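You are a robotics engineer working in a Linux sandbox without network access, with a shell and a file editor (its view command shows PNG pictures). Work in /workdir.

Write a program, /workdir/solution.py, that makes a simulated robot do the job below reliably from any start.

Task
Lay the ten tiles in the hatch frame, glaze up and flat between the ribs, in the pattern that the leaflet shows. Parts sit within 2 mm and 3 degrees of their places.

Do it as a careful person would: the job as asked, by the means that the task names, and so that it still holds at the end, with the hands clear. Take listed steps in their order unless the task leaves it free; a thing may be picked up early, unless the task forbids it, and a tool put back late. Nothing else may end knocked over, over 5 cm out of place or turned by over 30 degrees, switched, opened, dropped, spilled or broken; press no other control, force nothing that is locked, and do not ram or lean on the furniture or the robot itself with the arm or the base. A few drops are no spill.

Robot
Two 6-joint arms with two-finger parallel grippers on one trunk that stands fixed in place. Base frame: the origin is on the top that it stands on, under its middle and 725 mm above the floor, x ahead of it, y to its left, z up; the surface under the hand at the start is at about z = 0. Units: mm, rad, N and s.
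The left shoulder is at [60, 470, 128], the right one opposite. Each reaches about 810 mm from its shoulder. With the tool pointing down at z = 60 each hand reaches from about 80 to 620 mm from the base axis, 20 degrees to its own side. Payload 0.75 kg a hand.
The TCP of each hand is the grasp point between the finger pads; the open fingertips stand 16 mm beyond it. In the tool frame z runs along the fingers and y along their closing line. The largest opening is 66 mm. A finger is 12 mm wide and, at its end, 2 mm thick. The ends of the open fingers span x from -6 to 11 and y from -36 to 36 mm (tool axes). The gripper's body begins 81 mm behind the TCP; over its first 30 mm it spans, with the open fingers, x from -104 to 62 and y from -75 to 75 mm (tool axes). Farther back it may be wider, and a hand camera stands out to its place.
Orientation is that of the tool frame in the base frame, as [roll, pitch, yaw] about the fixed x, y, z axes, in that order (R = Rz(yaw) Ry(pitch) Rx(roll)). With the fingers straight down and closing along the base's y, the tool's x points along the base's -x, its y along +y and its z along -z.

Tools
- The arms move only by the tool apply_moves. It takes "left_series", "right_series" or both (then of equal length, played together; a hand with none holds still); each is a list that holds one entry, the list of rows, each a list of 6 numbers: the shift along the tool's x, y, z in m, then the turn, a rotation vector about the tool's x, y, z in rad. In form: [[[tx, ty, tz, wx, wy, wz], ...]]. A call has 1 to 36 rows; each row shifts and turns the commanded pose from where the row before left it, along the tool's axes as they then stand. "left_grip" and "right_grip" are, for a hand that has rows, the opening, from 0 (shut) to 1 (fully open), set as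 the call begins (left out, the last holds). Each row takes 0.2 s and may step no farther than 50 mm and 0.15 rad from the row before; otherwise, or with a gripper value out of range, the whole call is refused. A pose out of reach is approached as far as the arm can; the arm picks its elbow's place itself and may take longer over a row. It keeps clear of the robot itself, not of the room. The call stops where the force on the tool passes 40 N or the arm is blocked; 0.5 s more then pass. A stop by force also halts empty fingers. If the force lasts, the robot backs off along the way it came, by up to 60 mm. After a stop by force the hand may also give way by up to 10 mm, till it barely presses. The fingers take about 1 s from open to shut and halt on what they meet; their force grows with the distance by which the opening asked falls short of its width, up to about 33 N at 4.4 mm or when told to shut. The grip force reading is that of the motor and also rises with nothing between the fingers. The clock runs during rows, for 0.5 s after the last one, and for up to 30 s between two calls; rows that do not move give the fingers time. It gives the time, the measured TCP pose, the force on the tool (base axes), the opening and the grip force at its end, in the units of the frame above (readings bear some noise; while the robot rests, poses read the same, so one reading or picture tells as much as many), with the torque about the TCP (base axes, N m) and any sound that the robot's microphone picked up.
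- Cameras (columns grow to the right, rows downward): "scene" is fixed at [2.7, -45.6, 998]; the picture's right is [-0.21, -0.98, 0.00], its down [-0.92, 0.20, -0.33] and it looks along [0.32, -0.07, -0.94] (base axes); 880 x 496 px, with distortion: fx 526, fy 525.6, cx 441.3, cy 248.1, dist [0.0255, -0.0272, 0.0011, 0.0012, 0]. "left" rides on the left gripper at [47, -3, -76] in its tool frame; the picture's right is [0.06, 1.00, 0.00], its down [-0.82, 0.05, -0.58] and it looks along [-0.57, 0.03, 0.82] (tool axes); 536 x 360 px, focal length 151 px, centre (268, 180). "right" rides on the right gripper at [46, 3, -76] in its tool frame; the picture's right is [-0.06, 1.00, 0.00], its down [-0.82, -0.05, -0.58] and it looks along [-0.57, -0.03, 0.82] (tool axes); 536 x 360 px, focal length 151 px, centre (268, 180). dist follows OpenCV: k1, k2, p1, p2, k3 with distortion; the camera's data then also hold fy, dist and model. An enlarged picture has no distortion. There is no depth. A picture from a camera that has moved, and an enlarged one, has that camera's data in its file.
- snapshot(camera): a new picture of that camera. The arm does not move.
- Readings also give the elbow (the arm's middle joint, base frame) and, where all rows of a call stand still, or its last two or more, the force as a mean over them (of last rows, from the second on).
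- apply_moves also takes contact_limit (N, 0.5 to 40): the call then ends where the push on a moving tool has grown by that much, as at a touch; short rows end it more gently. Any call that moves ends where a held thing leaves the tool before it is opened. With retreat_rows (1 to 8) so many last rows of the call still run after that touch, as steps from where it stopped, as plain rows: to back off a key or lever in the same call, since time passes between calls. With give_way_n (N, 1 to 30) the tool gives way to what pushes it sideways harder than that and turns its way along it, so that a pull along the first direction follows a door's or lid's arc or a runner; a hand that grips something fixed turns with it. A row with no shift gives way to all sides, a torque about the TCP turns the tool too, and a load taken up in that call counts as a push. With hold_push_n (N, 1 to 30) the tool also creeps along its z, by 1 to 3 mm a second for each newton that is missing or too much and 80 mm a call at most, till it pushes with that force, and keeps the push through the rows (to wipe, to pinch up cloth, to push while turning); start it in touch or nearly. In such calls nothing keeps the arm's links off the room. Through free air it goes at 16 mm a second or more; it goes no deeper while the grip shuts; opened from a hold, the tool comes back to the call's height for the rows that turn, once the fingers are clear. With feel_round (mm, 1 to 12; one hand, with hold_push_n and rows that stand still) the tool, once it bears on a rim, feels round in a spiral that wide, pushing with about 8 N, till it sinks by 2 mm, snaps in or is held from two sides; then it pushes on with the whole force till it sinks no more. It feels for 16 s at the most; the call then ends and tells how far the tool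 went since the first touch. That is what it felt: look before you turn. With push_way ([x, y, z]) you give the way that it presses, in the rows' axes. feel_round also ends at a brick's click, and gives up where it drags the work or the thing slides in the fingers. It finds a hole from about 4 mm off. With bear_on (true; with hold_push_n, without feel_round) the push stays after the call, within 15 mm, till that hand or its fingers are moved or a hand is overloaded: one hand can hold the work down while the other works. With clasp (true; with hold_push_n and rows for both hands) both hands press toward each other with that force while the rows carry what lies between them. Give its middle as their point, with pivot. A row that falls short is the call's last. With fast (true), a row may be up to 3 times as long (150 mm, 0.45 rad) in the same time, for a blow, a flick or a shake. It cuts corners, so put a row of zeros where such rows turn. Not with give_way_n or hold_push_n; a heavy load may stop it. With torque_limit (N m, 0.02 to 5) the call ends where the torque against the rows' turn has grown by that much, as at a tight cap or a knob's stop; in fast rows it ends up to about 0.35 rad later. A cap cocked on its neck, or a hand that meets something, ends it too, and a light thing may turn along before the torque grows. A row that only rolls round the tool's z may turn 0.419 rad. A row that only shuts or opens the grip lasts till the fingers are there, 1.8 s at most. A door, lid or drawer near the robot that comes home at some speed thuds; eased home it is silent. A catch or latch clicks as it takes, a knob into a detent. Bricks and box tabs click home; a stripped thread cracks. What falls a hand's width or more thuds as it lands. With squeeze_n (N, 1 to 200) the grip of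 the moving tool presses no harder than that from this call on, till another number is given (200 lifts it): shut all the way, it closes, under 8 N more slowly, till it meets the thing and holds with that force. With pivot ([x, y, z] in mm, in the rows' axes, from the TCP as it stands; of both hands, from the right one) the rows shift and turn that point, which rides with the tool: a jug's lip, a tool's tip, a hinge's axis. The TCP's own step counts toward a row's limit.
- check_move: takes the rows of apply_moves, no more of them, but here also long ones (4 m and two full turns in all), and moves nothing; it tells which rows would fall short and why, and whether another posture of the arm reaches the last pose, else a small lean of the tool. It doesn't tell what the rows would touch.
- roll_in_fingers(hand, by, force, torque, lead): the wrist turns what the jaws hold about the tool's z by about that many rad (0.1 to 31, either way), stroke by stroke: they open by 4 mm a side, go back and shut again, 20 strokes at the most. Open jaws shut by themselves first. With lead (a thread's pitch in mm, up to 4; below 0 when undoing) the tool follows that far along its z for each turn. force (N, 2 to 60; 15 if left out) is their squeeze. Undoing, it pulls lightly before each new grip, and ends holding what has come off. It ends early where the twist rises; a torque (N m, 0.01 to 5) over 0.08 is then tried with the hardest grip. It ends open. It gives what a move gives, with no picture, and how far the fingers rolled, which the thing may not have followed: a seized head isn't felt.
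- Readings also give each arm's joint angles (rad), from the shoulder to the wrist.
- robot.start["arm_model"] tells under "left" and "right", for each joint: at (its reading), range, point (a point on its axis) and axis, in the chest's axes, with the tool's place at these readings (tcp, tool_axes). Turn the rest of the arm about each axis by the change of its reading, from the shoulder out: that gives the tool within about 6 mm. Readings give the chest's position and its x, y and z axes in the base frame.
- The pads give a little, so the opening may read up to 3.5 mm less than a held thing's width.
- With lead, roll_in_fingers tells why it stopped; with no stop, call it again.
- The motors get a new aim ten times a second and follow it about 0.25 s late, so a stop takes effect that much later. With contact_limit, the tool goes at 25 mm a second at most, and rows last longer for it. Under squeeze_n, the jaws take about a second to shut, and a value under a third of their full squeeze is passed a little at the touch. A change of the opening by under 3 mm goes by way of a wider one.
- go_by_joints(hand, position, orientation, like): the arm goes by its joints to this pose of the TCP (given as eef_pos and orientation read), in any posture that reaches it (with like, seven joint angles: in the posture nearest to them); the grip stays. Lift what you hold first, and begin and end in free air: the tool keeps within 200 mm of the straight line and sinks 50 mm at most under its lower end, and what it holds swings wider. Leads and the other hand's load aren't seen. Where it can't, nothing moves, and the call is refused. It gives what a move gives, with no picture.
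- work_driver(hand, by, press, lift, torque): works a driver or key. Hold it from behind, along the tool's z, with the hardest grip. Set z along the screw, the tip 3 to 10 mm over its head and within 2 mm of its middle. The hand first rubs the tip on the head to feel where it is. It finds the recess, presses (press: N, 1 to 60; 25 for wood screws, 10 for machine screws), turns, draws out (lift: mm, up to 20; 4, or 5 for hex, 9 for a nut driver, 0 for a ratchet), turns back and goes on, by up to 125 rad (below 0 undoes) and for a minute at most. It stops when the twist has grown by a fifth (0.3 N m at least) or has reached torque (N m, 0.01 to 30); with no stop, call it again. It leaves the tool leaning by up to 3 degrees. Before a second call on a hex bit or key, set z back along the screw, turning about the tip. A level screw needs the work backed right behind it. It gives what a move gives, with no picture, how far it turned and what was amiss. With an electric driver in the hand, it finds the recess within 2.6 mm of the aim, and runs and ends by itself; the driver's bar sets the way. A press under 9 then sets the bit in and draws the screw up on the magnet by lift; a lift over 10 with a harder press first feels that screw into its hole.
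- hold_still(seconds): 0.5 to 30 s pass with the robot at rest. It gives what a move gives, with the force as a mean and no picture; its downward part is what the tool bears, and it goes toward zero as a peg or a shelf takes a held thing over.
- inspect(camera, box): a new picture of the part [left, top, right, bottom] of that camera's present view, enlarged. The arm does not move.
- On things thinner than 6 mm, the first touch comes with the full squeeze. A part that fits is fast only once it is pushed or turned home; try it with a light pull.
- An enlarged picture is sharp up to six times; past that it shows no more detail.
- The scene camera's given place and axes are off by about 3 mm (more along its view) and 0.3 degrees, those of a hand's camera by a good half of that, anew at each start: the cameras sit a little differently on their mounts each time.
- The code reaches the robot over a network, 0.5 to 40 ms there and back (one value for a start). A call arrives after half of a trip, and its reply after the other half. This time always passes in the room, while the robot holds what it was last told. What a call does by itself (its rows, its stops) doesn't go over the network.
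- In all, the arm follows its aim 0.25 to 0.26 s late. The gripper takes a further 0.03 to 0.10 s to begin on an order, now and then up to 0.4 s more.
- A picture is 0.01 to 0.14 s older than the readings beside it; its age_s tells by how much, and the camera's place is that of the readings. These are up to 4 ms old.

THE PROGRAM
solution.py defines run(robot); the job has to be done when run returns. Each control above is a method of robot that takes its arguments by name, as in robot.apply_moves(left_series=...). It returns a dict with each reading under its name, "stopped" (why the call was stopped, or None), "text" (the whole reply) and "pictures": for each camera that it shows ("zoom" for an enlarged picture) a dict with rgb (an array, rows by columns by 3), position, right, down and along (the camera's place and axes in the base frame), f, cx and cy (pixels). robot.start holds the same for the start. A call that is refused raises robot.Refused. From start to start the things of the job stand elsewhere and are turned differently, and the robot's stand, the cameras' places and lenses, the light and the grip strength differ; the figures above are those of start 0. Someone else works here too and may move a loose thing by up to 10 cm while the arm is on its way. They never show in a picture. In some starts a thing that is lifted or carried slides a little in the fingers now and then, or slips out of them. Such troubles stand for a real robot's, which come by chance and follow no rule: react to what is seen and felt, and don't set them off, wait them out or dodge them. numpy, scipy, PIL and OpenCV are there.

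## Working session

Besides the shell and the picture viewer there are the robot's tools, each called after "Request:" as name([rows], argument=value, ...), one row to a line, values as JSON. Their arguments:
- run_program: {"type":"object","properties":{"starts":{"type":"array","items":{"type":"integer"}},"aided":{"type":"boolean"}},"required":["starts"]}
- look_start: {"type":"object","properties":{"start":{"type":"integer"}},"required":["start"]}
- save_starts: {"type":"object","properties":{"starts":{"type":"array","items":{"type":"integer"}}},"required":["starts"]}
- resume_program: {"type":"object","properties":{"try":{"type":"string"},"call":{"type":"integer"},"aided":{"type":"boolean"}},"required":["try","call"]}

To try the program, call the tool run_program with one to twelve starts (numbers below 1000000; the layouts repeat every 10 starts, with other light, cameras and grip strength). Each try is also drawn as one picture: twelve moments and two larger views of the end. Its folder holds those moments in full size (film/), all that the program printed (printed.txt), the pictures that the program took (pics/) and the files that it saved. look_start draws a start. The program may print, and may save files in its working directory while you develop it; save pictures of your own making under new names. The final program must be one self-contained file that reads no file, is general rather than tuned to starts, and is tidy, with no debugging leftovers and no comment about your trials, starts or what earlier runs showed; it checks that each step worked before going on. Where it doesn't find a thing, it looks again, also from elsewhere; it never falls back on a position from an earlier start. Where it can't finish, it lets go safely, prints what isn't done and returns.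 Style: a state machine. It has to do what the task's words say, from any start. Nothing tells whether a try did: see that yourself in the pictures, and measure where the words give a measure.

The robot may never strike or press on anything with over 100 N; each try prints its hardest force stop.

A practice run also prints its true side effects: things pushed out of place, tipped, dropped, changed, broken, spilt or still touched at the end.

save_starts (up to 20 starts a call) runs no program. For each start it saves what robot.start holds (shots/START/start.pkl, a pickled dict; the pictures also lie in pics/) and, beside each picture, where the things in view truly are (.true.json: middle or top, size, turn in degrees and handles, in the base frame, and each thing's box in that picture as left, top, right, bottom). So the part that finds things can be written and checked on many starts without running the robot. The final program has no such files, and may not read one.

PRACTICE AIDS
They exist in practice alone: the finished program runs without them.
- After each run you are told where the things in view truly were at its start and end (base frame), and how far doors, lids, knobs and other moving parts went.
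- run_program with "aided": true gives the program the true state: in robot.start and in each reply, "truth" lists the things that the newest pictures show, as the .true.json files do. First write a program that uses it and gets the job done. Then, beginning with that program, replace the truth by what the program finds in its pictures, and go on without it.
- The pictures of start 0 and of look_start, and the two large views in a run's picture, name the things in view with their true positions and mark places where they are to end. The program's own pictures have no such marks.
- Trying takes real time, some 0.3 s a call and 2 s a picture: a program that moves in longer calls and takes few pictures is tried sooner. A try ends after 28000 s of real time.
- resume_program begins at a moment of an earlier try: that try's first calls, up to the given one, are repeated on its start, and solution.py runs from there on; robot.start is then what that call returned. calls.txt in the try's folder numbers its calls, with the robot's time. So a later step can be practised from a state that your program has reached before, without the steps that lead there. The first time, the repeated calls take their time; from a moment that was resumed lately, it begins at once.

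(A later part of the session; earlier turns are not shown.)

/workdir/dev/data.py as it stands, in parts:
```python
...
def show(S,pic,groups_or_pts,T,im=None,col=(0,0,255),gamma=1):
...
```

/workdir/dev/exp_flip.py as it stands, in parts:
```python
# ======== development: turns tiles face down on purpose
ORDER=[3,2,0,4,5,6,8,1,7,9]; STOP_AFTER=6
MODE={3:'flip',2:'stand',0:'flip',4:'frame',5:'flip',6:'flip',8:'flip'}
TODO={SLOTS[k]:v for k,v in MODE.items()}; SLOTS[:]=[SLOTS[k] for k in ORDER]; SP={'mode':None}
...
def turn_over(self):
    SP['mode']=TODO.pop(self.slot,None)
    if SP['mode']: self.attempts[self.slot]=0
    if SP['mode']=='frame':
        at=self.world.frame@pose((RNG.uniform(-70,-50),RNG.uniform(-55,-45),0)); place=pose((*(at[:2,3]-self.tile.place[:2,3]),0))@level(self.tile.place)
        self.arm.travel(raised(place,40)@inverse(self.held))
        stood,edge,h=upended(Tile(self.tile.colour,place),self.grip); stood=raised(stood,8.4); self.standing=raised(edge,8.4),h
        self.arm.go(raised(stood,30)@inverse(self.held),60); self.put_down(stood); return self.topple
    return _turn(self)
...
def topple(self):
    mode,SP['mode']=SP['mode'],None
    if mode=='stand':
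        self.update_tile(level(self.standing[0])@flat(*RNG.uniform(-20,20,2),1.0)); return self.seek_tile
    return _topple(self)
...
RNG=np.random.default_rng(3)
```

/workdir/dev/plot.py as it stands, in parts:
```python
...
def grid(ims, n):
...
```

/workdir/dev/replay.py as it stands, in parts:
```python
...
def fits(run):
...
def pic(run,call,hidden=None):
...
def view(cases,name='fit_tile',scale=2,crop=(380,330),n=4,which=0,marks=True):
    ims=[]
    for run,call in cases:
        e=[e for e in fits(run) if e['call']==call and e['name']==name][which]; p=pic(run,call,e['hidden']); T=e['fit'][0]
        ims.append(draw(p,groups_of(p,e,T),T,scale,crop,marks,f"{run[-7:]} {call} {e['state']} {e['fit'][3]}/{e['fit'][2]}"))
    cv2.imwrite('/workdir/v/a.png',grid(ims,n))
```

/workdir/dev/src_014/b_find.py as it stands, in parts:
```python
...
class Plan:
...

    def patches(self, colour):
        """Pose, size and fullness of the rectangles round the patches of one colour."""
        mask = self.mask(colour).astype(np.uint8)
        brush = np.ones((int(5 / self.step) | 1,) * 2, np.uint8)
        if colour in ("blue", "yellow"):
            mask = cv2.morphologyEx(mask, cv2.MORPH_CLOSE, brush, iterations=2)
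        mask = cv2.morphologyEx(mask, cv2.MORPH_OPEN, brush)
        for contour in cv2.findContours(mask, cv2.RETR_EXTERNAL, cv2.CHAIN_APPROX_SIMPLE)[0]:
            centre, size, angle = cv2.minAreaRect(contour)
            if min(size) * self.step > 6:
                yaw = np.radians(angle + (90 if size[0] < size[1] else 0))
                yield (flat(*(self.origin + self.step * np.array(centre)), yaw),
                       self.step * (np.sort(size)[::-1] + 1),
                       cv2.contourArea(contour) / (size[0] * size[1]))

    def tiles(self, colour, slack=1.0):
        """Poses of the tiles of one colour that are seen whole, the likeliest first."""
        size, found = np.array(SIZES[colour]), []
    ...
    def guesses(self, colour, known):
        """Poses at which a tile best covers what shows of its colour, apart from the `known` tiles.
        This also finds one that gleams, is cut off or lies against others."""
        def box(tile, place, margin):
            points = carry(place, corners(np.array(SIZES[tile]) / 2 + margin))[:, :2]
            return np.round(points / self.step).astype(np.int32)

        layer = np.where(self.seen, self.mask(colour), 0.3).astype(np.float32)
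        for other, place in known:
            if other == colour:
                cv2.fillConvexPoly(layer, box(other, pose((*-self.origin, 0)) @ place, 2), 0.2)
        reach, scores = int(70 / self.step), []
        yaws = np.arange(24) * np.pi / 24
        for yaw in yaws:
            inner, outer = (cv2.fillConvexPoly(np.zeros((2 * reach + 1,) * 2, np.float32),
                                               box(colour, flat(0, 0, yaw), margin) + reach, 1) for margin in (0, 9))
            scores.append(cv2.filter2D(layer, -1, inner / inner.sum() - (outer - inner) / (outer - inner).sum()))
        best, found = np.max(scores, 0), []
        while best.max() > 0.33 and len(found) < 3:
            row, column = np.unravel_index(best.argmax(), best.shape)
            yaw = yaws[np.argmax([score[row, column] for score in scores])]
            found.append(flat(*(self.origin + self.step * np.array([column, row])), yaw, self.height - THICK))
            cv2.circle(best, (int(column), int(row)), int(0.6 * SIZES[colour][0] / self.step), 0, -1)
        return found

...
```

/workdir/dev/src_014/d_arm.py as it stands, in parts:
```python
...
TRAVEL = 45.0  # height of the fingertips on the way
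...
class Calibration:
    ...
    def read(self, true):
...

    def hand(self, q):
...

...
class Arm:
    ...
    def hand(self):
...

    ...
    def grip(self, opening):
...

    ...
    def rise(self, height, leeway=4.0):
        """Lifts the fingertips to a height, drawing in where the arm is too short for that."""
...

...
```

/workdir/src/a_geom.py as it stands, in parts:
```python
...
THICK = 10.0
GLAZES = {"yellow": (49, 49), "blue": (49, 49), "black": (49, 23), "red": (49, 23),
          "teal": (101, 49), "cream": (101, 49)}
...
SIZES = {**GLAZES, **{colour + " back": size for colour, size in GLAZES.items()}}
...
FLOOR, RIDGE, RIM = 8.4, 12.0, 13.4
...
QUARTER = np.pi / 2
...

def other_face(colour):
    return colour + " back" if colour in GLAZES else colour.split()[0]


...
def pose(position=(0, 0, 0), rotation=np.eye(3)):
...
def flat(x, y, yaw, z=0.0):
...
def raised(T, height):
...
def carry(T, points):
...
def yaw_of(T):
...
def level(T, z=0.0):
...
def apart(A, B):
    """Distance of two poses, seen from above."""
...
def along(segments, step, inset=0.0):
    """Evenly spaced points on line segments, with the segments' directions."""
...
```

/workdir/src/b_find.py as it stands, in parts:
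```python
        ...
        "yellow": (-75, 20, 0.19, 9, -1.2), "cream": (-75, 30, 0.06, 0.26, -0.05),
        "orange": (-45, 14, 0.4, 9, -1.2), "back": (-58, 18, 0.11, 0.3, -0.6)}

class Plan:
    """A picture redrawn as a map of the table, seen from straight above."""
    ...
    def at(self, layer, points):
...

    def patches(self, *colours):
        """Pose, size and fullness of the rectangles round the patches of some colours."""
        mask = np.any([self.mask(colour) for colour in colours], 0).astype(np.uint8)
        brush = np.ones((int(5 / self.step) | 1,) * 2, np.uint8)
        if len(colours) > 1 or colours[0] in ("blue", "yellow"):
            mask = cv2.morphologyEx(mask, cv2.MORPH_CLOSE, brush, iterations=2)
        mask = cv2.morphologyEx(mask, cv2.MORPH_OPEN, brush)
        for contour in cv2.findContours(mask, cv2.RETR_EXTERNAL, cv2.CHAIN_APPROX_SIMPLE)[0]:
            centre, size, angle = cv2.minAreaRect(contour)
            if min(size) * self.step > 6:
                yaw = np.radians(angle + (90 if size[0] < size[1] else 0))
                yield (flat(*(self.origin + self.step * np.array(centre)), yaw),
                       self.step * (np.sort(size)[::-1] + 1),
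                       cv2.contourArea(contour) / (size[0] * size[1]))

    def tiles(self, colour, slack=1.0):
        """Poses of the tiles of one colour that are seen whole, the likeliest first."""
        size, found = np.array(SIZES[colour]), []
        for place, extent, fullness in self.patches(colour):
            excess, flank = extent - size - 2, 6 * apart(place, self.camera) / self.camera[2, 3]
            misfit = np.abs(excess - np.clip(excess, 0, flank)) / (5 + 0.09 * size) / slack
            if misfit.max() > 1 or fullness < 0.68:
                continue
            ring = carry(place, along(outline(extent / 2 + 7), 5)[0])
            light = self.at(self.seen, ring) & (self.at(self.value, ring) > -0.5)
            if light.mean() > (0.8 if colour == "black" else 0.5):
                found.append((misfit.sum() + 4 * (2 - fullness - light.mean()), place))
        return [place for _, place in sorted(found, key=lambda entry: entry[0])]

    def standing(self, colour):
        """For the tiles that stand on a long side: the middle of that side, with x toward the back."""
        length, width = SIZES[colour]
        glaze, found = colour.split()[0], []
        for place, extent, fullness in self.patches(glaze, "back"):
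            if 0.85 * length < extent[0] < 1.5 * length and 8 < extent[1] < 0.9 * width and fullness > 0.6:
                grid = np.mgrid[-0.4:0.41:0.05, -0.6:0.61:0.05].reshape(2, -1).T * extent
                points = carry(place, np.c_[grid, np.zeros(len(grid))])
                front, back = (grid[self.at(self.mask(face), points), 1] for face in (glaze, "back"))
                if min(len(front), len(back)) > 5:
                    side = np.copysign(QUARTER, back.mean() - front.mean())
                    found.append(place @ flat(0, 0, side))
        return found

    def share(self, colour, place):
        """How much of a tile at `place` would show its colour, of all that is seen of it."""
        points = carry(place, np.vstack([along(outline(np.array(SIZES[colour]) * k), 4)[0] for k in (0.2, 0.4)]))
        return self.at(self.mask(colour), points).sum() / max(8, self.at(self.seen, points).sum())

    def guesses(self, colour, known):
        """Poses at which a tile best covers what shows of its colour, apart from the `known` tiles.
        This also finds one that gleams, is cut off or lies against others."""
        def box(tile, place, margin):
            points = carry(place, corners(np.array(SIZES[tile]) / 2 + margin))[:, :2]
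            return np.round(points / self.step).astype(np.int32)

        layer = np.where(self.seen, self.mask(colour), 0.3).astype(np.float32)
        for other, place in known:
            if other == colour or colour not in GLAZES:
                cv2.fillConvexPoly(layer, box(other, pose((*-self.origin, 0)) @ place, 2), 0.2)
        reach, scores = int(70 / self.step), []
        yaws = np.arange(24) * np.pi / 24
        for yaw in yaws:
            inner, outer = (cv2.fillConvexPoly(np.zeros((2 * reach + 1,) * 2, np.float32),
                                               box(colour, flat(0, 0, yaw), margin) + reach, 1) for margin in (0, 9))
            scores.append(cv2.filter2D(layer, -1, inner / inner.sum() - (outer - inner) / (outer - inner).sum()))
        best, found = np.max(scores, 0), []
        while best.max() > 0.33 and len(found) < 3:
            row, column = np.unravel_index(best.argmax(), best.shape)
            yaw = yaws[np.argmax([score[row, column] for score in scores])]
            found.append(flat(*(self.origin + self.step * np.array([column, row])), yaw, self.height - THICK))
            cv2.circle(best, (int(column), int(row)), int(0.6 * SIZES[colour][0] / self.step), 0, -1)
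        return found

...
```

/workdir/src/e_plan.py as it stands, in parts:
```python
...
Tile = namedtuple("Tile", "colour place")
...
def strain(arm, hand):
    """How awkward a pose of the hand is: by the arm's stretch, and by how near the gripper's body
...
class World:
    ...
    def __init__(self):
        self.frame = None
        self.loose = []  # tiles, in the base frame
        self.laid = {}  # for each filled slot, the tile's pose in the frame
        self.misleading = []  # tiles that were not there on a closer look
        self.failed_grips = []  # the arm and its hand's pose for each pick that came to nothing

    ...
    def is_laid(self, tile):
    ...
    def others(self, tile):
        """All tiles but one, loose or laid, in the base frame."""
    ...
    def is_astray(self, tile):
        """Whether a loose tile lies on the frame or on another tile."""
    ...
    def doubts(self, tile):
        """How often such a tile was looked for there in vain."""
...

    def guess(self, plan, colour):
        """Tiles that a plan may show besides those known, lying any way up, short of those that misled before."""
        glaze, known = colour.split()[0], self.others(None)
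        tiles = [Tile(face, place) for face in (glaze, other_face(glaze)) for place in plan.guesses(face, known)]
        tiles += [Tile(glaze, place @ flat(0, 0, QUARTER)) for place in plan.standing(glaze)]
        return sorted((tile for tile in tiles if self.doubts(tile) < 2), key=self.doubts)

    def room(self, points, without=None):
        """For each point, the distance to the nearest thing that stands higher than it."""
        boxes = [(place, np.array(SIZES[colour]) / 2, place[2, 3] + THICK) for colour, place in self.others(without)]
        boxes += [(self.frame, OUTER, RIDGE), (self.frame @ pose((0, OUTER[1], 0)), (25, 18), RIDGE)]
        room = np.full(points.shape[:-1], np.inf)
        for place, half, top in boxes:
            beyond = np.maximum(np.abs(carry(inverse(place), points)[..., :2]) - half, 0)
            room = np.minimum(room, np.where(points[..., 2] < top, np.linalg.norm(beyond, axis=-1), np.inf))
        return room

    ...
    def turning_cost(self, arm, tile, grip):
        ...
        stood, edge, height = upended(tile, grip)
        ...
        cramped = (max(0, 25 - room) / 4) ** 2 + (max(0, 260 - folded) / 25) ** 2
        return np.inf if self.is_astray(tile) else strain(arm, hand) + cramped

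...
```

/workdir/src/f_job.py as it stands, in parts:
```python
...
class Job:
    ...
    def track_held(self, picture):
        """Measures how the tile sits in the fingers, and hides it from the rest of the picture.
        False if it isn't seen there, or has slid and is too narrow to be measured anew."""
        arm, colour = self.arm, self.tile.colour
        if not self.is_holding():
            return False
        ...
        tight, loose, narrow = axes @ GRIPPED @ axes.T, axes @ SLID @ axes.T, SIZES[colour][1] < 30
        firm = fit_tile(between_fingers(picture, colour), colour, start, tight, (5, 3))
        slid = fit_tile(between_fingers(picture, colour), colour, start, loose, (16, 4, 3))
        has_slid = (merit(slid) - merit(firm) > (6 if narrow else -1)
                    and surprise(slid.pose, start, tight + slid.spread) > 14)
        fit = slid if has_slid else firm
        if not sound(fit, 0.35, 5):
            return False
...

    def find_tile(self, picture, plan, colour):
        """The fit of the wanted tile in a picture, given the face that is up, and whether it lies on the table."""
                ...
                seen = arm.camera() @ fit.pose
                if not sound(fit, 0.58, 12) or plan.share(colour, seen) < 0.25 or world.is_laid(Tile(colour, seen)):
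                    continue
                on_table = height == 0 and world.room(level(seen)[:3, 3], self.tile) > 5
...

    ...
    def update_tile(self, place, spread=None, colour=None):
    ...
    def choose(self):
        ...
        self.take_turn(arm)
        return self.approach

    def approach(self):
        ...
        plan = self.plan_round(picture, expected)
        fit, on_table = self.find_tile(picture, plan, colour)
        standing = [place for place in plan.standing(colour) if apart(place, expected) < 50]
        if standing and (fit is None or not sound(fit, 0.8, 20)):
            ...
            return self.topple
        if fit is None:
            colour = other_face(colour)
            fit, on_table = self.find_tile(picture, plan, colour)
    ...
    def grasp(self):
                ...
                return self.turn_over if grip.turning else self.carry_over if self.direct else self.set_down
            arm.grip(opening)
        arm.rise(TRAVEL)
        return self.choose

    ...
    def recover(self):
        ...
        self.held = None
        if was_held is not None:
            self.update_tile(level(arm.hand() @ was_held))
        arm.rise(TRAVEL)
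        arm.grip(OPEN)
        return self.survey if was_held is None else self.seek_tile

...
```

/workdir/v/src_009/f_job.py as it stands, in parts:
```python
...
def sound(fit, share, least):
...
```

```bash
cd /workdir/dev; cat > sub.py <<'E'
def sub(f,a,b,n=1):
    f='/workdir/src/'+f; s=open(f).read(); assert s.count(a)>=1,(f,a); assert n==0 or s.count(a)==n,(f,a,s.count(a)); open(f,'w').write(s.replace(a,b))
def between(f,a,b,new):
    f='/workdir/src/'+f; s=open(f).read(); assert s.count(a)==1,(a,s.count(a)); i=s.index(a); j=s.index(b,i); open(f,'w').write(s[:i]+new+s[j:])
E
python3 - <<'E'
from sub import *
sub('b_find.py','"back": (-58, 18, 0.11, 0.3, -0.6)}','"back": (-54, 13, 0.122, 0.33, -0.7)}')
between('b_find.py','    def patches(self, *colours):','    def tiles(','''    def patches(self, colour):
        """Pose, size and fullness of the rectangles round the patches of one colour."""
        mask = self.mask(colour).astype(np.uint8)
        brush = np.ones((int(5 / self.step) | 1,) * 2, np.uint8)
        if colour in ("blue", "yellow", "back"):
            mask = cv2.morphologyEx(mask, cv2.MORPH_CLOSE, brush, iterations=2)
        if colour != "back":
            mask = cv2.morphologyEx(mask, cv2.MORPH_OPEN, brush)
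        for contour in cv2.findContours(mask, cv2.RETR_EXTERNAL, cv2.CHAIN_APPROX_SIMPLE)[0]:
            centre, size, angle = cv2.minAreaRect(contour)
            if max(size) * self.step > 12:
                yaw = np.radians(angle + (90 if size[0] < size[1] else 0))
                yield (flat(*(self.origin + self.step * np.array(centre)), yaw),
                       self.step * (np.sort(size)[::-1] + 1),
                       cv2.contourArea(contour) / max(1, size[0] * size[1]))

''')
between('b_find.py','    def standing(self, colour):','    def share(','''    def standing(self, glaze):
        """A tile that stands on a long side shows a thin bare stripe beside a band of glaze.
        Gives the middle of each such tile, with x toward its back."""
        length, width = SIZES[glaze]
        band = along([((0, -0.3 * length, 0), (0, 0.3 * length, 0))], 2)[0]
        for stripe, extent, _ in self.patches("back"):
            if 0.7 * length < extent[0] < 1.4 * length and extent[1] < 0.6 * width:
                sides = [stripe @ flat(0, 0, yaw) @ pose((-2.5 - extent[1] / 2, 0, 0)) for yaw in (QUARTER, -QUARTER)]
                place = max(sides, key=lambda side: np.linalg.norm(self.at(self.log, carry(side, band))))
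                if self.at(self.mask(glaze), carry(place, band)).mean() > 0.5:
                    yield place

''')
sub('b_find.py','''            if other == colour or colour not in GLAZES:''','''            if other == colour:''')
sub('e_plan.py','''        self.misleading = []''','''        self.fallen = set()  # the glazes of tiles that left the fingers, and may lie any way up
        self.misleading = []''')
between('e_plan.py','    def guess(self, plan, colour):','    def room(','''    def faces(self, colour):
        """The faces that a tile may show."""
        glaze = glaze_name(colour)
        return [glaze + " back"] * (glaze in self.fallen) + [glaze]

    def standing(self, plan, colour):
        return list(plan.standing(glaze_name(colour))) if glaze_name(colour) in self.fallen else []

    def guess(self, plan, colour):
        """Tiles that a plan may show besides those known, short of those that misled before."""
        tiles = [Tile(face, place) for face in self.faces(colour) for place in plan.guesses(face, self.others(None))]
        tiles += [Tile(colour, place @ flat(0, 0, QUARTER)) for place in self.standing(plan, colour)]
        return sorted((tile for tile in tiles if self.doubts(tile) < 2), key=self.doubts)

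''')
sub('e_plan.py','''else strain(arm, hand) + cramped''','''else strain(arm, raised(hand, 30)) + cramped''')
sub('a_geom.py','''def other_face(colour):
    return colour + " back" if colour in GLAZES else colour.split()[0]
''','''def glaze_name(colour):
    return colour.split()[0]
''')
between('f_job.py','''        fit, on_table = self.find_tile(picture, plan, colour)
        standing =''','''        if fit is None:
            world.misleading''','''        for colour in world.faces(colour):
            fit, on_table = self.find_tile(picture, plan, colour)
            if fit is not None:
                break
        for place in world.standing(plan, colour):
            pushed_before = self.standing is not None and apart(self.standing[0], place) < 12
            if apart(place, expected) < 50 and (fit is None or not (sound(fit, 0.8, 20) or pushed_before)):
                floor = FLOOR * world.is_astray(Tile(colour, place))
                self.standing = place @ pose((-THICK / 2, 0, floor)), SIZES[colour][1]
                return self.topple
''')
sub('f_job.py','''                if not sound(fit, 0.58, 12) or plan.share(colour, seen) < 0.25 or world.is_laid(Tile(colour, seen)):
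''','''                shows = plan.share(colour, seen) > (0.25 if colour in GLAZES else 0.6)
                if not sound(fit, 0.58, 12) or not shows or world.is_laid(Tile(colour, seen)):
''')
sub('f_job.py','''        if was_held is not None:
            self.update_tile(level(arm.hand() @ was_held))
''','''        if was_held is not None:
            self.world.fallen.add(glaze_name(self.tile.colour))
            self.update_tile(level(arm.hand() @ was_held))
''')
sub('f_job.py','''            arm.grip(opening)
        arm.rise(TRAVEL)
''','''            world.fallen.add(glaze_name(self.tile.colour))
            arm.grip(opening)
        arm.rise(TRAVEL)
''')
E
cat > t.py <<'E'
from replay import *
ims=[]
def entry(r,c): return [e for e in fits(r) if e['call']==c][0]
for r,cs in (('015_start53',(391,396,408,414,57,314,323,341)),('015_start47',(342,345,349,40,199,408))):
  for c in cs:
    c=min((e['call'] for e in fits(r) if e['state']=='approach'),key=lambda k:abs(k-c))
    e=entry(r,c); p=pic(r,c,e['hidden']); T=e['camera']@e['args'][1]; x,y,z=T[:3,3]
    pl=Plan(p,e['camera'],(x-200,x+200,y-200,y+200),1.5,10); col=e['args'][0].split()[0]
    st=list(pl.standing(col))
    print(r,c,e['args'][0],[(a[:2,3]-T[:2,3],b) for a,b,f in pl.patches('back')],[(s[:2,3],round(np.degrees(yaw_of(s)))) for s in st],'share %.2f'%pl.share(col+' back',e['camera']@e['fit'][0]))
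    rgb=np.clip(np.exp(pl.log)*150,0,255).astype(np.uint8)[...,::-1]*pl.seen[...,None]
    m=np.dstack([pl.mask(col),pl.mask('back'),~pl.seen]).astype(np.uint8)*255
    for s in st:
        a,b=((carry(s,v)[:2]-pl.origin)/pl.step for v in((0,0,0),(25,0,0))); cv2.line(rgb,tuple(np.round(a).astype(int).tolist()),tuple(np.round(b).astype(int).tolist()),(0,255,255))
    im=cv2.resize(np.hstack([rgb[73:193,73:193],m[73:193,73:193]]),None,fx=2,fy=2,interpolation=0); cv2.putText(im,r[-2:]+' %d'%c,(3,13),0,.5,(255,0,255)); ims.append(im)
cv2.imwrite('/workdir/v/a.png',grid(ims,3))
# false positives on ordinary approaches
n=0
for r in('014_start38','014_start40','014_start44','014_start47','014_start55'):
    done=set()
    for e in fits(r):
        if e['name']=='fit_tile' and e['state']=='approach' and e['call'] not in done:
            done.add(e['call']); p=pic(r,e['call'],e['hidden']); T=e['camera']@e['args'][1]; x,y,z=T[:3,3]; col=e['args'][0]
            pl=Plan(p,e['camera'],(x-200,x+200,y-200,y+200),1.5,z+10); n+=1
            st=[apart(s,T) for s in pl.standing(col)]; g=[apart(s,T) for s in pl.guesses(col+' back',[])]
            if st or g: print('FP',r,e['call'],col,np.array(st),np.array(g),e['fit'][3],e['fit'][2])
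print(n)
E
python3 t.py
```

```text
015_start53 391 black [(array([-0. ,  1.3]), array([49.2,  5.5]))] [(array([ 381.6, -603. ]), 104)] share 0.07
015_start53 396 black [(array([ 7.8, 13.6]), array([21.5,  3. ])), (array([-12.5,   8.5]), array([16.8,  3. ]))] [] share 0.00
015_start53 408 black [(array([-4.2,  0.8]), array([44.7,  4.3]))] [(array([ 403.6, -593.4]), 108)] share 0.05
015_start53 414 black [(array([-2.1,  3.7]), array([49.4,  4.8]))] [(array([ 405.6, -593. ]), 108)] share 0.05
015_start53 57 red back [(array([ 0.2, -0.5]), array([49.4, 23.8]))] [] share 1.00
015_start53 314 red back [(array([ 0.4, -1.1]), array([52.7, 26. ]))] [] share 0.98
015_start53 323 red back [(array([ 1.1, -0.3]), array([50.9, 23.2])), (array([  8. , -39.7]), array([26.3,  4.3])), (array([ 58.4, -51.1]), array([15.7,  8.6]))] [] share 1.00
015_start53 341 red back [(array([0.2, 1. ]), array([48. , 22.5]))] [] share 1.00
015_start47 342 black [(array([-1.2,  0.3]), array([51.8,  6.3]))] [(array([ 366.7, -362.4]), -110)] share 0.07
015_start47 345 black back [] [] share 0.00
015_start47 349 black [(array([-3. , -5.6]), array([51.4,  5.7]))] [(array([ 366. , -363.6]), -112)] share 0.20
015_start47 43 red back [(array([-0.2,  0.6]), array([49.5, 23.7]))] [] share 1.00
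015_start47 202 yellow back [(array([0.1, 0.1]), array([49.8, 48.8]))] [] share 1.00
015_start47 411 teal back [(array([-0.5,  1.5]), array([102.3,  48.9]))] [] share 1.00
88
```

```bash
cd /workdir/dev; awk '($1>=106 && $1<=145) || ($1>=310 && $1<=333)' ../runs/014_start44/log.txt | grep -v -E "drive|settle" | cut -c1-170; cat > t.py <<'E'
from replay import *
r='014_start44'
cs=[e['call'] for e in fits(r) if e['name']=='fit_tile' and e['args'][0]=='black' and e['state'] in('lay','carry_over','recover') and (105<e['call']<142 or 305<e['call']<332)]
cs=sorted(set(cs))[:12]
view([(r,c) for c in cs],scale=2,crop=(380,330),n=4)
E
python3 t.py
```

```text
 107   183     tile 33/43 moved [-0.3 -0.2  0.1  0.  -0.   0.1]
 109   187 CARRY_OVER hand in tile [ 1.2  0.   5.  -0.  -0.  -0. ] gap 22.0
 111   193     tile 13/23 moved [-0.1  0.1  0.1 -0.   0.1  0.3]
 111   193     tile 14/23 moved [ 0.8  0.2 -0.8 -0.  -3.3  0.2]
 111   193     frame 129/134 moved [ 1.7  0.8 -0.7 -0.1  0.6 -0.1]
 111   193 LAY hand in tile [ 1.3 -0.1  4.9  0.  -0.2 -0.3] gap 22.0
 113   195     tile 8/22 moved [-0.2  0.1  0.1 -0.   0.2  0.2]
 113   195     tile 14/23 moved [-1.7 -0.5 -4.7  0.2 -1.2 -0.1]
 113   195     frame 77/79 moved [-0.6 -0.2  0.1 -0.   0.1  0.1]
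 113   195    offset 1.62 13.4 13.6 [-1.6 -1.3 13.5 -0.   0.2 -0.3]
 116   197     tile 9/22 moved [-0.2  0.1  0.1 -0.   0.2  0.2]
 116   197     tile 15/23 moved [-1.9 -0.5 -5.   0.2 -0.9 -0.1]
 116   197     frame 75/78 moved [ 0.1  0.2 -0.2 -0.   0.   0. ]
 116   197    offset 0.63 13.8 14.1 [ 0.6  0.2 14.   0.2 -0.3 -0.1]
 118   199     tile 8/24 moved [-0.3  0.2  0.1 -0.   0.1  0.2]
 118   199     tile 16/23 moved [-2.  -0.5 -5.2  0.2 -0.7 -0.2]
 118   199    surprise 47.1 [-2.  -0.5 -5.2  0.2 -0.7 -0.2] sd [0.7 0.4 0.9 0.7 1.4 0.7]
 118   199 RECOVER 
 121   203     tile 11/22 moved [-0.1  0.1  0.2 -0.   0.1  0.2]
 121   203     tile 14/23 moved [ 0.6  0.1 -0.5  0.  -5.6  0.1]
 121   203 SET_BACK 
 121   203 CARRY_OVER hand in tile [ 1.4 -0.1  4.8  0.  -0.1 -0.2] gap 22.0
 123   204     tile 12/22 moved [-0.2 -0.   0.1  0.   0.2  0.2]
 123   204     tile 15/22 moved [-1.6 -0.6 -4.4  0.2 -1.5 -0.1]
 123   204     frame 181/186 moved [ 0.3 -0.3 -0.3  0.5 -0.2 -0. ]
 123   204 LAY hand in tile [ 1.4  0.   4.9 -0.  -0.2 -0.2] gap 22.0
 125   206     tile 10/22 moved [-0.2  0.   0.1  0.   0.2  0.2]
 125   206     tile 13/23 moved [ 0.3 -0.5 -3.1  0.2  4.6 -0.2]
 125   206     frame 84/87 moved [-0.2  0.3  0.1 -0.1  0.2  0.1]
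 125   206    offset 0.81 15.2 15.5 [-0.8  0.2 15.4 -0.1  0.2 -0.1]
 127   208     tile 7/23 moved [-0.2  0.1  0.1 -0.   0.2  0.2]
 127   208     tile 11/24 moved [-0.3  0.1 -2.3  0.  -4.   0. ]
 127   208 RECOVER 
 130   211     tile 12/23 moved [-0.2  0.1  0.1 -0.   0.1  0.3]
 130   211     tile 15/25 moved [ 1.9  0.2 -0.  -0.  -0.5  0.2]
 130   211 SET_BACK 
 130   211 CARRY_OVER hand in tile [ 1.4 -0.1  4.9  0.  -0.2 -0.3] gap 22.0
 132   213     tile 11/22 moved [-0.2  0.   0.3 -0.   0.1  0.2]
 132   213     tile 13/23 moved [-0.   0.   1.2 -0.  -2.2  0.2]
 132   213     frame 222/229 moved [ 0.4 -0.6 -0.2  0.1 -0.3 -0.2]
 132   213 LAY hand in tile [ 1.4 -0.   4.8  0.  -0.1 -0.2] gap 22.0
 134   216     tile 9/22 moved [-0.2  0.   0.1  0.   0.2  0.2]
 134   216     tile 15/25 moved [-0.1 -0.5 -3.5  0.2  4.1 -0.1]
 134   216     frame 79/83 moved [-0.4  0.5  0.6 -0.2  0.3  0.2]
 134   216    offset 0.73 13.5 13.9 [-0.7  0.  13.7 -0.   0.5 -0.1]
 136   218     tile 9/23 moved [-0.2  0.1  0.1 -0.   0.2  0.2]
 136   218     tile 14/23 moved [-1.9 -0.5 -5.   0.2 -0.9 -0.1]
 136   218     frame 68/71 moved [-0.2  0.1 -0.2 -0.1  0.1  0. ]
 136   218    offset 0.74 4.6 4.8 [ 0.5  0.7  4.7  0.1 -0.1 -0.1]
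 141   223     tile 9/22 moved [-0.2  0.1  0.1 -0.   0.2  0.3]
 141   223     tile 17/24 moved [ 0.1 -0.5 -3.3  0.2  4.1 -0.1]
 141   223    surprise 21.5 [ 0.1 -0.5 -3.3  0.2  4.1 -0.1] sd [1.2 0.4 1.3 0.7 4.  0.7]
 141   223 RECOVER 
 144   226     tile 11/22 moved [-0.1  0.2  0.2 -0.   0.1  0.4]
 144   226     tile 16/24 moved [-1.3 -0.6 -4.6  0.2  1.2 -0. ]
 144   226 SET_BACK 
 144   226 SET_DOWN hand in tile [ 1.4 -0.2  4.9  0.  -0.1 -0.4] gap 22.0
 311   482     tile 17/25 moved [-0.1  0.   0.2 -0.  -0.2  0.1]
 311   482     tile 16/24 moved [ 0.4  0.   1.2 -0.  -1.6  0.1]
 311   482     frame 241/245 moved [ 0.5 -0.8 -0.5 -0.4 -0.2 -0.2]
 311   482 LAY hand in tile [ 0.1 -0.   4.5  0.   0.4 -0.1] gap 21.9
 313   484     tile 16/25 moved [-0.2  0.   0.  -0.  -0.1  0. ]
 313   484     tile 22/25 moved [-2.8  0.5 -4.4 -0.2  5.8  0.4]
 313   484    surprise 36.8 [-2.8  0.5 -4.4 -0.2  5.8  0.4] sd [0.7 0.3 0.9 0.7 1.6 0.6]
 313   484 RECOVER 
 316   487     tile 15/25 moved [-0.2  0.1  0.1 -0.  -0.1  0.1]
 316   487     tile 20/25 moved [-2.6  0.6 -3.9 -0.2  5.   0.4]
 316   487 SET_BACK 
 316   487 CARRY_OVER hand in tile [ 0.2 -0.1  4.6  0.   0.3 -0.1] gap 21.9
 318   488     tile 17/25 moved [-0.1  0.   0.2 -0.  -0.2  0.1]
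 318   488     tile 17/24 moved [ 0.5  0.   1.2 -0.  -1.5  0.1]
 318   488     frame 227/234 moved [ 0.1 -0.  -0.2 -0.2  0.  -0. ]
 318   488 LAY hand in tile [ 0.1 -0.   4.5  0.   0.4 -0.1] gap 21.9
 320   491     tile 15/25 moved [-0.2  0.   0.1 -0.  -0.1  0.1]
 320   491     tile 22/26 moved [-2.7  0.5 -4.3 -0.2  5.7  0.4]
 320   491    surprise 37.1 [-2.7  0.5 -4.3 -0.2  5.7  0.4] sd [0.6 0.3 0.8 0.7 1.6 0.6]
 320   491 RECOVER 
 323   494     tile 15/25 moved [-0.1  0.1  0.1 -0.  -0.1  0.1]
 323   494     tile 20/25 moved [-2.6  0.6 -4.  -0.2  5.2  0.4]
 323   494 SET_BACK 
 323   494 CARRY_OVER hand in tile [ 0.1 -0.1  4.6  0.   0.3 -0.1] gap 21.9
 325   496     tile 15/24 moved [-0.   0.   0.2 -0.  -0.1  0.1]
 325   496     tile 21/25 moved [-2.4  0.6 -3.7 -0.2  5.2  0.4]
 325   496     frame 244/257 moved [ 0.3 -0.3 -0.1 -0.  -0.  -0. ]
 325   496 LAY hand in tile [ 0.  -0.   4.5  0.   0.2 -0.1] gap 21.9
 327   499     tile 15/25 moved [-0.2  0.1  0.  -0.  -0.1  0. ]
 327   499     tile 20/26 moved [-2.7  0.6 -4.2 -0.2  5.6  0.4]
 327   499     frame 135/139 moved [-0.5  0.4  0.2 -0.  -0.   0.2]
 327   499    offset 1.60 15.2 15.4 [ 0.9 -1.5 15.3 -0.  -0.2 -0.3]
 330   502     tile 14/25 moved [-0.2  0.1  0.  -0.  -0.1  0. ]
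 330   502     tile 21/25 moved [-2.8  0.5 -4.3 -0.2  5.6  0.4]
 330   502    surprise 36.9 [-2.8  0.5 -4.3 -0.2  5.6  0.4] sd [0.7 0.3 0.9 0.7 1.6 0.6]
 330   502 RECOVER 
 333   505     tile 14/25 moved [-0.1  0.1  0.1 -0.  -0.1  0.1]
 333   505     tile 20/25 moved [-2.6  0.6 -4.  -0.2  5.1  0.4]
 333   505 SET_BACK 
 333   505 SET_DOWN hand in tile [ 0.1 -0.1  4.6  0.   0.3 -0.1] gap 21.9
```

View /workdir/v/a.png

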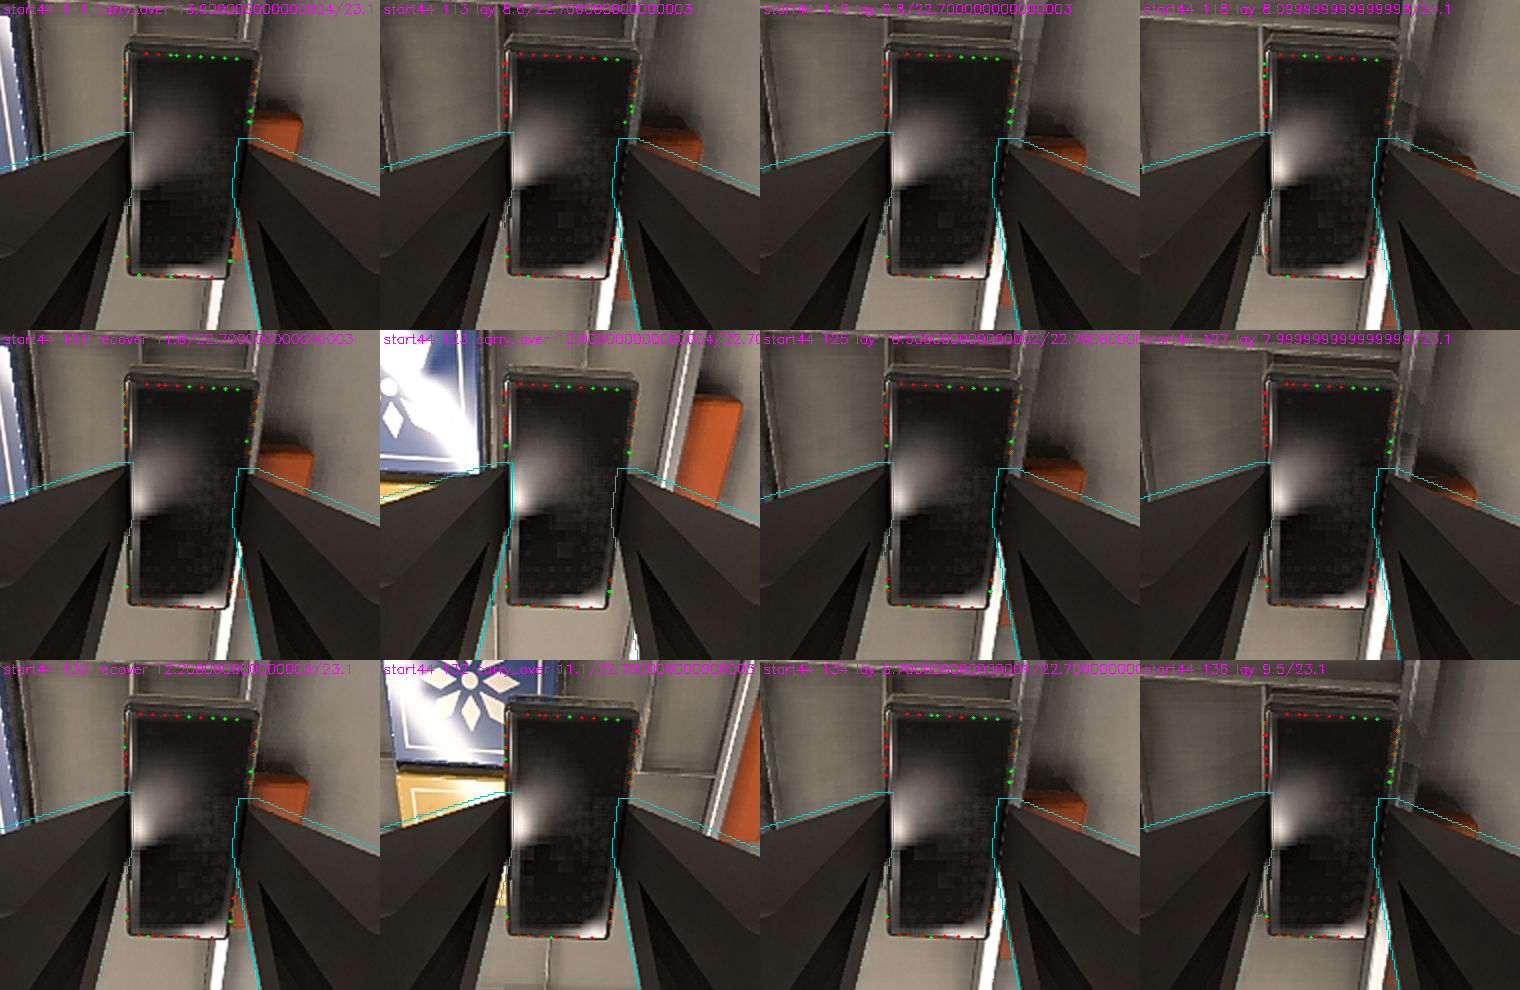

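```bash
cd /workdir/dev; python3 - <<'E'
from sub import *
sub('f_job.py','''        False if it isn't seen there, or has slid and is too narrow to be measured anew."""''','''        False if it isn't seen there, or has slid and is too narrow to be measured anew.
        A gleam can feign either, so after a setback it takes clearer signs."""''')
sub('f_job.py','(6 if narrow else -1)','(6 + 5 * self.setbacks if narrow else -1)')
sub('f_job.py','if not sound(fit, 0.35, 5):','if not sound(fit, 0.35 - 0.1 * self.setbacks, 4):')
s=open('exp_flip.py').read()
s=s.replace("ORDER=[3,2,0,4,5,6,8,1,7,9]; STOP_AFTER=6","ORDER=[2,3,4,5,8,1,0,6,7,9]; STOP_AFTER=6").replace("MODE={3:'flip',2:'stand',0:'flip',4:'frame',5:'flip',6:'flip',8:'flip'}","MODE={2:'flip',3:'stand',4:'stand',5:'frame',8:'flip',1:'flip'}")
s=s.replace("if SP['mode']: self.attempts[self.slot]=0","if SP['mode']: self.attempts[self.slot]=0; self.world.fallen.add(self.slot.colour)")
s=s.replace("        self.update_tile(level(self.standing[0])@flat(*RNG.uniform(-20,20,2),1.0)); return self.seek_tile","        self.update_tile(level(self.standing[0])@flat(*RNG.uniform(-20,20,2),1.0)); self.standing=None; return self.seek_tile")
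open('exp_flip.py','w').write(s)
E
./build.sh dev/foot.py dev/exp_flip.py
```

```text
1986 solution.py
```

Request:
run_program(starts=[61,62,64,66], aided=true)

```text
start 61: the program ran to its end; ended at 1496 s after 649 calls; force stops 0; side effects: none; picture: runs/016_start61/film.png
truly, at the start (base frame, mm): hatch frame middle [279.0, -131.0, 7.0], turned -94.0 degrees; long tile middle [244.0, -306.0, 5.0], turned -14.0 degrees; long tile middle [521.0, 135.0, 5.0], turned -57.0 degrees; long tile middle [413.0, -519.0, 5.0], turned -69.0 degrees; long tile middle [183.0, 68.0, 5.0], turned -5.0 degrees; square tile middle [320.0, -490.0, 5.0], turned -75.0 degrees; square tile middle [334.0, 123.0, 5.0], turned -95.0 degrees; narrow tile middle [412.0, 84.0, 5.0], turned -52.0 degrees; narrow tile middle [352.0, -360.0, 5.0], turned 25.0 degrees; narrow tile middle [208.0, 192.0, 5.0], turned -1.0 degrees; narrow tile middle [266.0, -559.0, 5.0], turned 33.0 degrees; leaflet middle [623.0, -213.0, 133.0], turned -108.0 degrees
truly, at the end (base frame, mm): hatch frame middle [279.0, -131.0, 7.0], turned -94.0 degrees; long tile middle [244.0, -306.0, 5.0], turned -14.0 degrees; long tile middle [521.0, 135.0, 5.0], turned -57.0 degrees; long tile middle [302.0, -55.0, 13.0], turned -4.0 degrees; long tile middle [183.0, 68.0, 5.0], turned -5.0 degrees; square tile middle [272.0, -105.0, 13.0], turned -4.0 degrees; square tile middle [334.0, 123.0, 5.0], turned -95.0 degrees; narrow tile middle [217.0, -140.0, 13.0], turned -4.0 degrees; narrow tile middle [312.0, -108.0, 13.0], turned 86.0 degrees; narrow tile middle [205.0, 205.0, 12.0], turned 4.0 degrees; narrow tile middle [337.0, -109.0, 13.0], turned 86.0 degrees
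approach was interrupted: a pose was out of reach
grasp was interrupted: stopped in row 5 (right hand): the held thing left the tool; the commanded pose is now the measured one
Not done: no tile was seen seated for red at (39, -52), yellow at (26, 0), teal at (52, 52), teal at (-52, -52), cream at (78, -26)

start 62: the program ran to its end; ended at 1275 s after 550 calls; force stops 0; side effects: none; picture: runs/016_start62/film.png
truly, at the start (base frame, mm): hatch frame middle [315.0, -111.0, 7.0], turned -101.0 degrees; long tile middle [261.0, -310.0, 5.0], turned 7.0 degrees; long tile middle [447.0, 170.0, 5.0], turned -105.0 degrees; long tile middle [419.0, -491.0, 5.0], turned -76.0 degrees; long tile middle [188.0, 75.0, 5.0], turned -4.0 degrees; square tile middle [316.0, -411.0, 5.0], turned -59.0 degrees; square tile middle [334.0, 177.0, 5.0], turned -126.0 degrees; narrow tile middle [274.0, 81.0, 5.0], turned -87.0 degrees; narrow tile middle [430.0, -349.0, 5.0], turned 20.0 degrees; narrow tile middle [198.0, 226.0, 5.0], turned 16.0 degrees; narrow tile middle [307.0, -578.0, 5.0], turned -16.0 degrees; leaflet middle [658.0, -221.0, 133.0], turned -95.0 degrees
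truly, at the end (base frame, mm): hatch frame middle [315.0, -111.0, 7.0], turned -101.0 degrees; long tile middle [261.0, -310.0, 5.0], turned 7.0 degrees; long tile middle [447.0, 170.0, 5.0], turned -105.0 degrees; long tile middle [347.0, -38.0, 13.0], turned -11.0 degrees; long tile middle [188.0, 75.0, 5.0], turned -4.0 degrees; square tile middle [311.0, -84.0, 13.0], turned -11.0 degrees; square tile middle [334.0, 177.0, 5.0], turned -126.0 degrees; narrow tile middle [375.0, -96.0, 13.0], turned -101.0 degrees; narrow tile middle [248.0, -138.0, 13.0], turned -10.0 degrees; narrow tile middle [349.0, -91.0, 13.0], turned -101.0 degrees; narrow tile middle [283.0, -620.0, 12.0], turned -39.0 degrees
Not done: no tile was seen seated for black at (13, -52), yellow at (26, 0), teal at (52, 52), teal at (-52, -52), cream at (78, -26)

start 64: the program ran to its end; ended at 729 s after 393 calls; force stops 0; side effects: none; picture: runs/016_start64/film.png
truly, at the start (base frame, mm): hatch frame middle [358.0, 73.0, 7.0], turned -124.0 degrees; long tile middle [152.0, -33.0, 5.0], turned -11.0 degrees; long tile middle [478.0, 437.0, 5.0], turned -95.0 degrees; long tile middle [430.0, -255.0, 5.0], turned -85.0 degrees; long tile middle [211.0, 272.0, 5.0], turned -2.0 degrees; square tile middle [278.0, -145.0, 5.0], turned -57.0 degrees; square tile middle [257.0, 432.0, 5.0], turned -95.0 degrees; narrow tile middle [483.0, 329.0, 5.0], turned -96.0 degrees; narrow tile middle [487.0, -107.0, 5.0], turned -31.0 degrees; narrow tile middle [341.0, 505.0, 5.0], turned 8.0 degrees; narrow tile middle [184.0, -248.0, 5.0], turned -22.0 degrees; leaflet middle [680.0, 74.0, 133.0], turned -92.0 degrees
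truly, at the end (base frame, mm): hatch frame middle [358.0, 73.0, 7.0], turned -124.0 degrees; long tile middle [152.0, -33.0, 5.0], turned -11.0 degrees; long tile middle [478.0, 437.0, 5.0], turned -95.0 degrees; long tile middle [426.0, -255.0, 5.0], turned -84.0 degrees; long tile middle [416.0, 129.0, 13.0], turned -34.0 degrees; square tile middle [365.0, 100.0, 13.0], turned -33.0 degrees; square tile middle [257.0, 432.0, 5.0], turned -95.0 degrees; narrow tile middle [419.0, 64.0, 13.0], turned -124.0 degrees; narrow tile middle [286.0, 75.0, 13.0], turned 146.0 degrees; narrow tile middle [398.0, 78.0, 13.0], turned -124.0 degrees; narrow tile middle [301.0, 97.0, 13.0], turned 146.0 degrees
Not done: no tile was seen seated for yellow at (26, 0), teal at (52, 52), teal at (-52, -52), cream at (78, -26)

start 66: the program ran to its end; ended at 1223 s after 618 calls; force stops 0; side effects: none; picture: runs/016_start66/film.png
truly, at the start (base frame, mm): hatch frame middle [329.0, 67.0, 7.0], turned -102.0 degrees; long tile middle [284.0, -122.0, 5.0], turned 7.0 degrees; long tile middle [487.0, 330.0, 5.0], turned -74.0 degrees; long tile middle [505.0, -148.0, 5.0], turned -89.0 degrees; long tile middle [137.0, 249.0, 5.0], turned 30.0 degrees; square tile middle [350.0, -223.0, 5.0], turned -84.0 degrees; square tile middle [358.0, 400.0, 5.0], turned -106.0 degrees; narrow tile middle [372.0, 258.0, 5.0], turned -110.0 degrees; narrow tile middle [415.0, -133.0, 5.0], turned -3.0 degrees; narrow tile middle [302.0, 488.0, 5.0], turned 25.0 degrees; narrow tile middle [447.0, -315.0, 5.0], turned -16.0 degrees; leaflet middle [678.0, 19.0, 133.0], turned -88.0 degrees
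truly, at the end (base frame, mm): hatch frame middle [329.0, 67.0, 7.0], turned -102.0 degrees; long tile middle [284.0, -122.0, 5.0], turned 7.0 degrees; long tile middle [487.0, 330.0, 5.0], turned -74.0 degrees; long tile middle [505.0, -148.0, 5.0], turned -89.0 degrees; long tile middle [362.0, 139.0, 13.0], turned 168.0 degrees; square tile middle [326.0, 94.0, 13.0], turned -12.0 degrees; square tile middle [358.0, 400.0, 5.0], turned -106.0 degrees; narrow tile middle [390.0, 80.0, 13.0], turned -102.0 degrees; narrow tile middle [262.0, 41.0, 13.0], turned -12.0 degrees; narrow tile middle [364.0, 86.0, 13.0], turned 78.0 degrees; narrow tile middle [268.0, 67.0, 13.0], turned 168.0 degrees
turn_over was interrupted: a pose was out of reach
recover was interrupted: the hand ended far from its aim
carry_over was interrupted: stopped in row 24 (left hand): the held thing left the tool; the commanded pose is now the measured one
Not done: no tile was seen seated for yellow at (26, 0), teal at (52, 52), teal at (-52, -52), cream at (78, -26)
```

```bash
cd /workdir; ls; ls dev; wc -l src/*; ls -d runs/* 2>/dev/null | tail -20
```

```text
__pycache__
dev
pics
runs
shots
solution.py
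src
start0
v
an1.py
an2.py
an3.py
an4.py
an5.py
an6.py
an7.py
base.py
brief.py
build.sh
data.py
exp_ctl.py
exp_flip.py
exp_map.py
exp_off.py
fit0.py
foot.py
kin.py
leaf.py
plot.py
replay.py
src_010
src_014
st1.py
st2.py
st3.py
story.py
sub.py
t.py
t2.py
t3.py
t_black.py
t_cal.py
t_check.py
t_check2.py
t_drive.py
t_find.py
t_fing.py
t_frame.py
t_held.py
t_plan.py
t_res.py
t_tile.py
t_view.py
  180 src/a_geom.py
  150 src/b_find.py
  327 src/c_fit.py
  377 src/d_arm.py
  222 src/e_plan.py
  600 src/f_job.py
 1856 total
runs/011_start26
runs/011_start29
runs/011_start33
runs/011_start38
runs/012_start25
runs/013_start25
runs/014_start25
runs/014_start38
runs/014_start40
runs/014_start42
runs/014_start44
runs/014_start47
runs/014_start53
runs/014_start55
runs/015_start47
runs/015_start53
runs/016_start61
runs/016_start62
runs/016_start64
runs/016_start66
```

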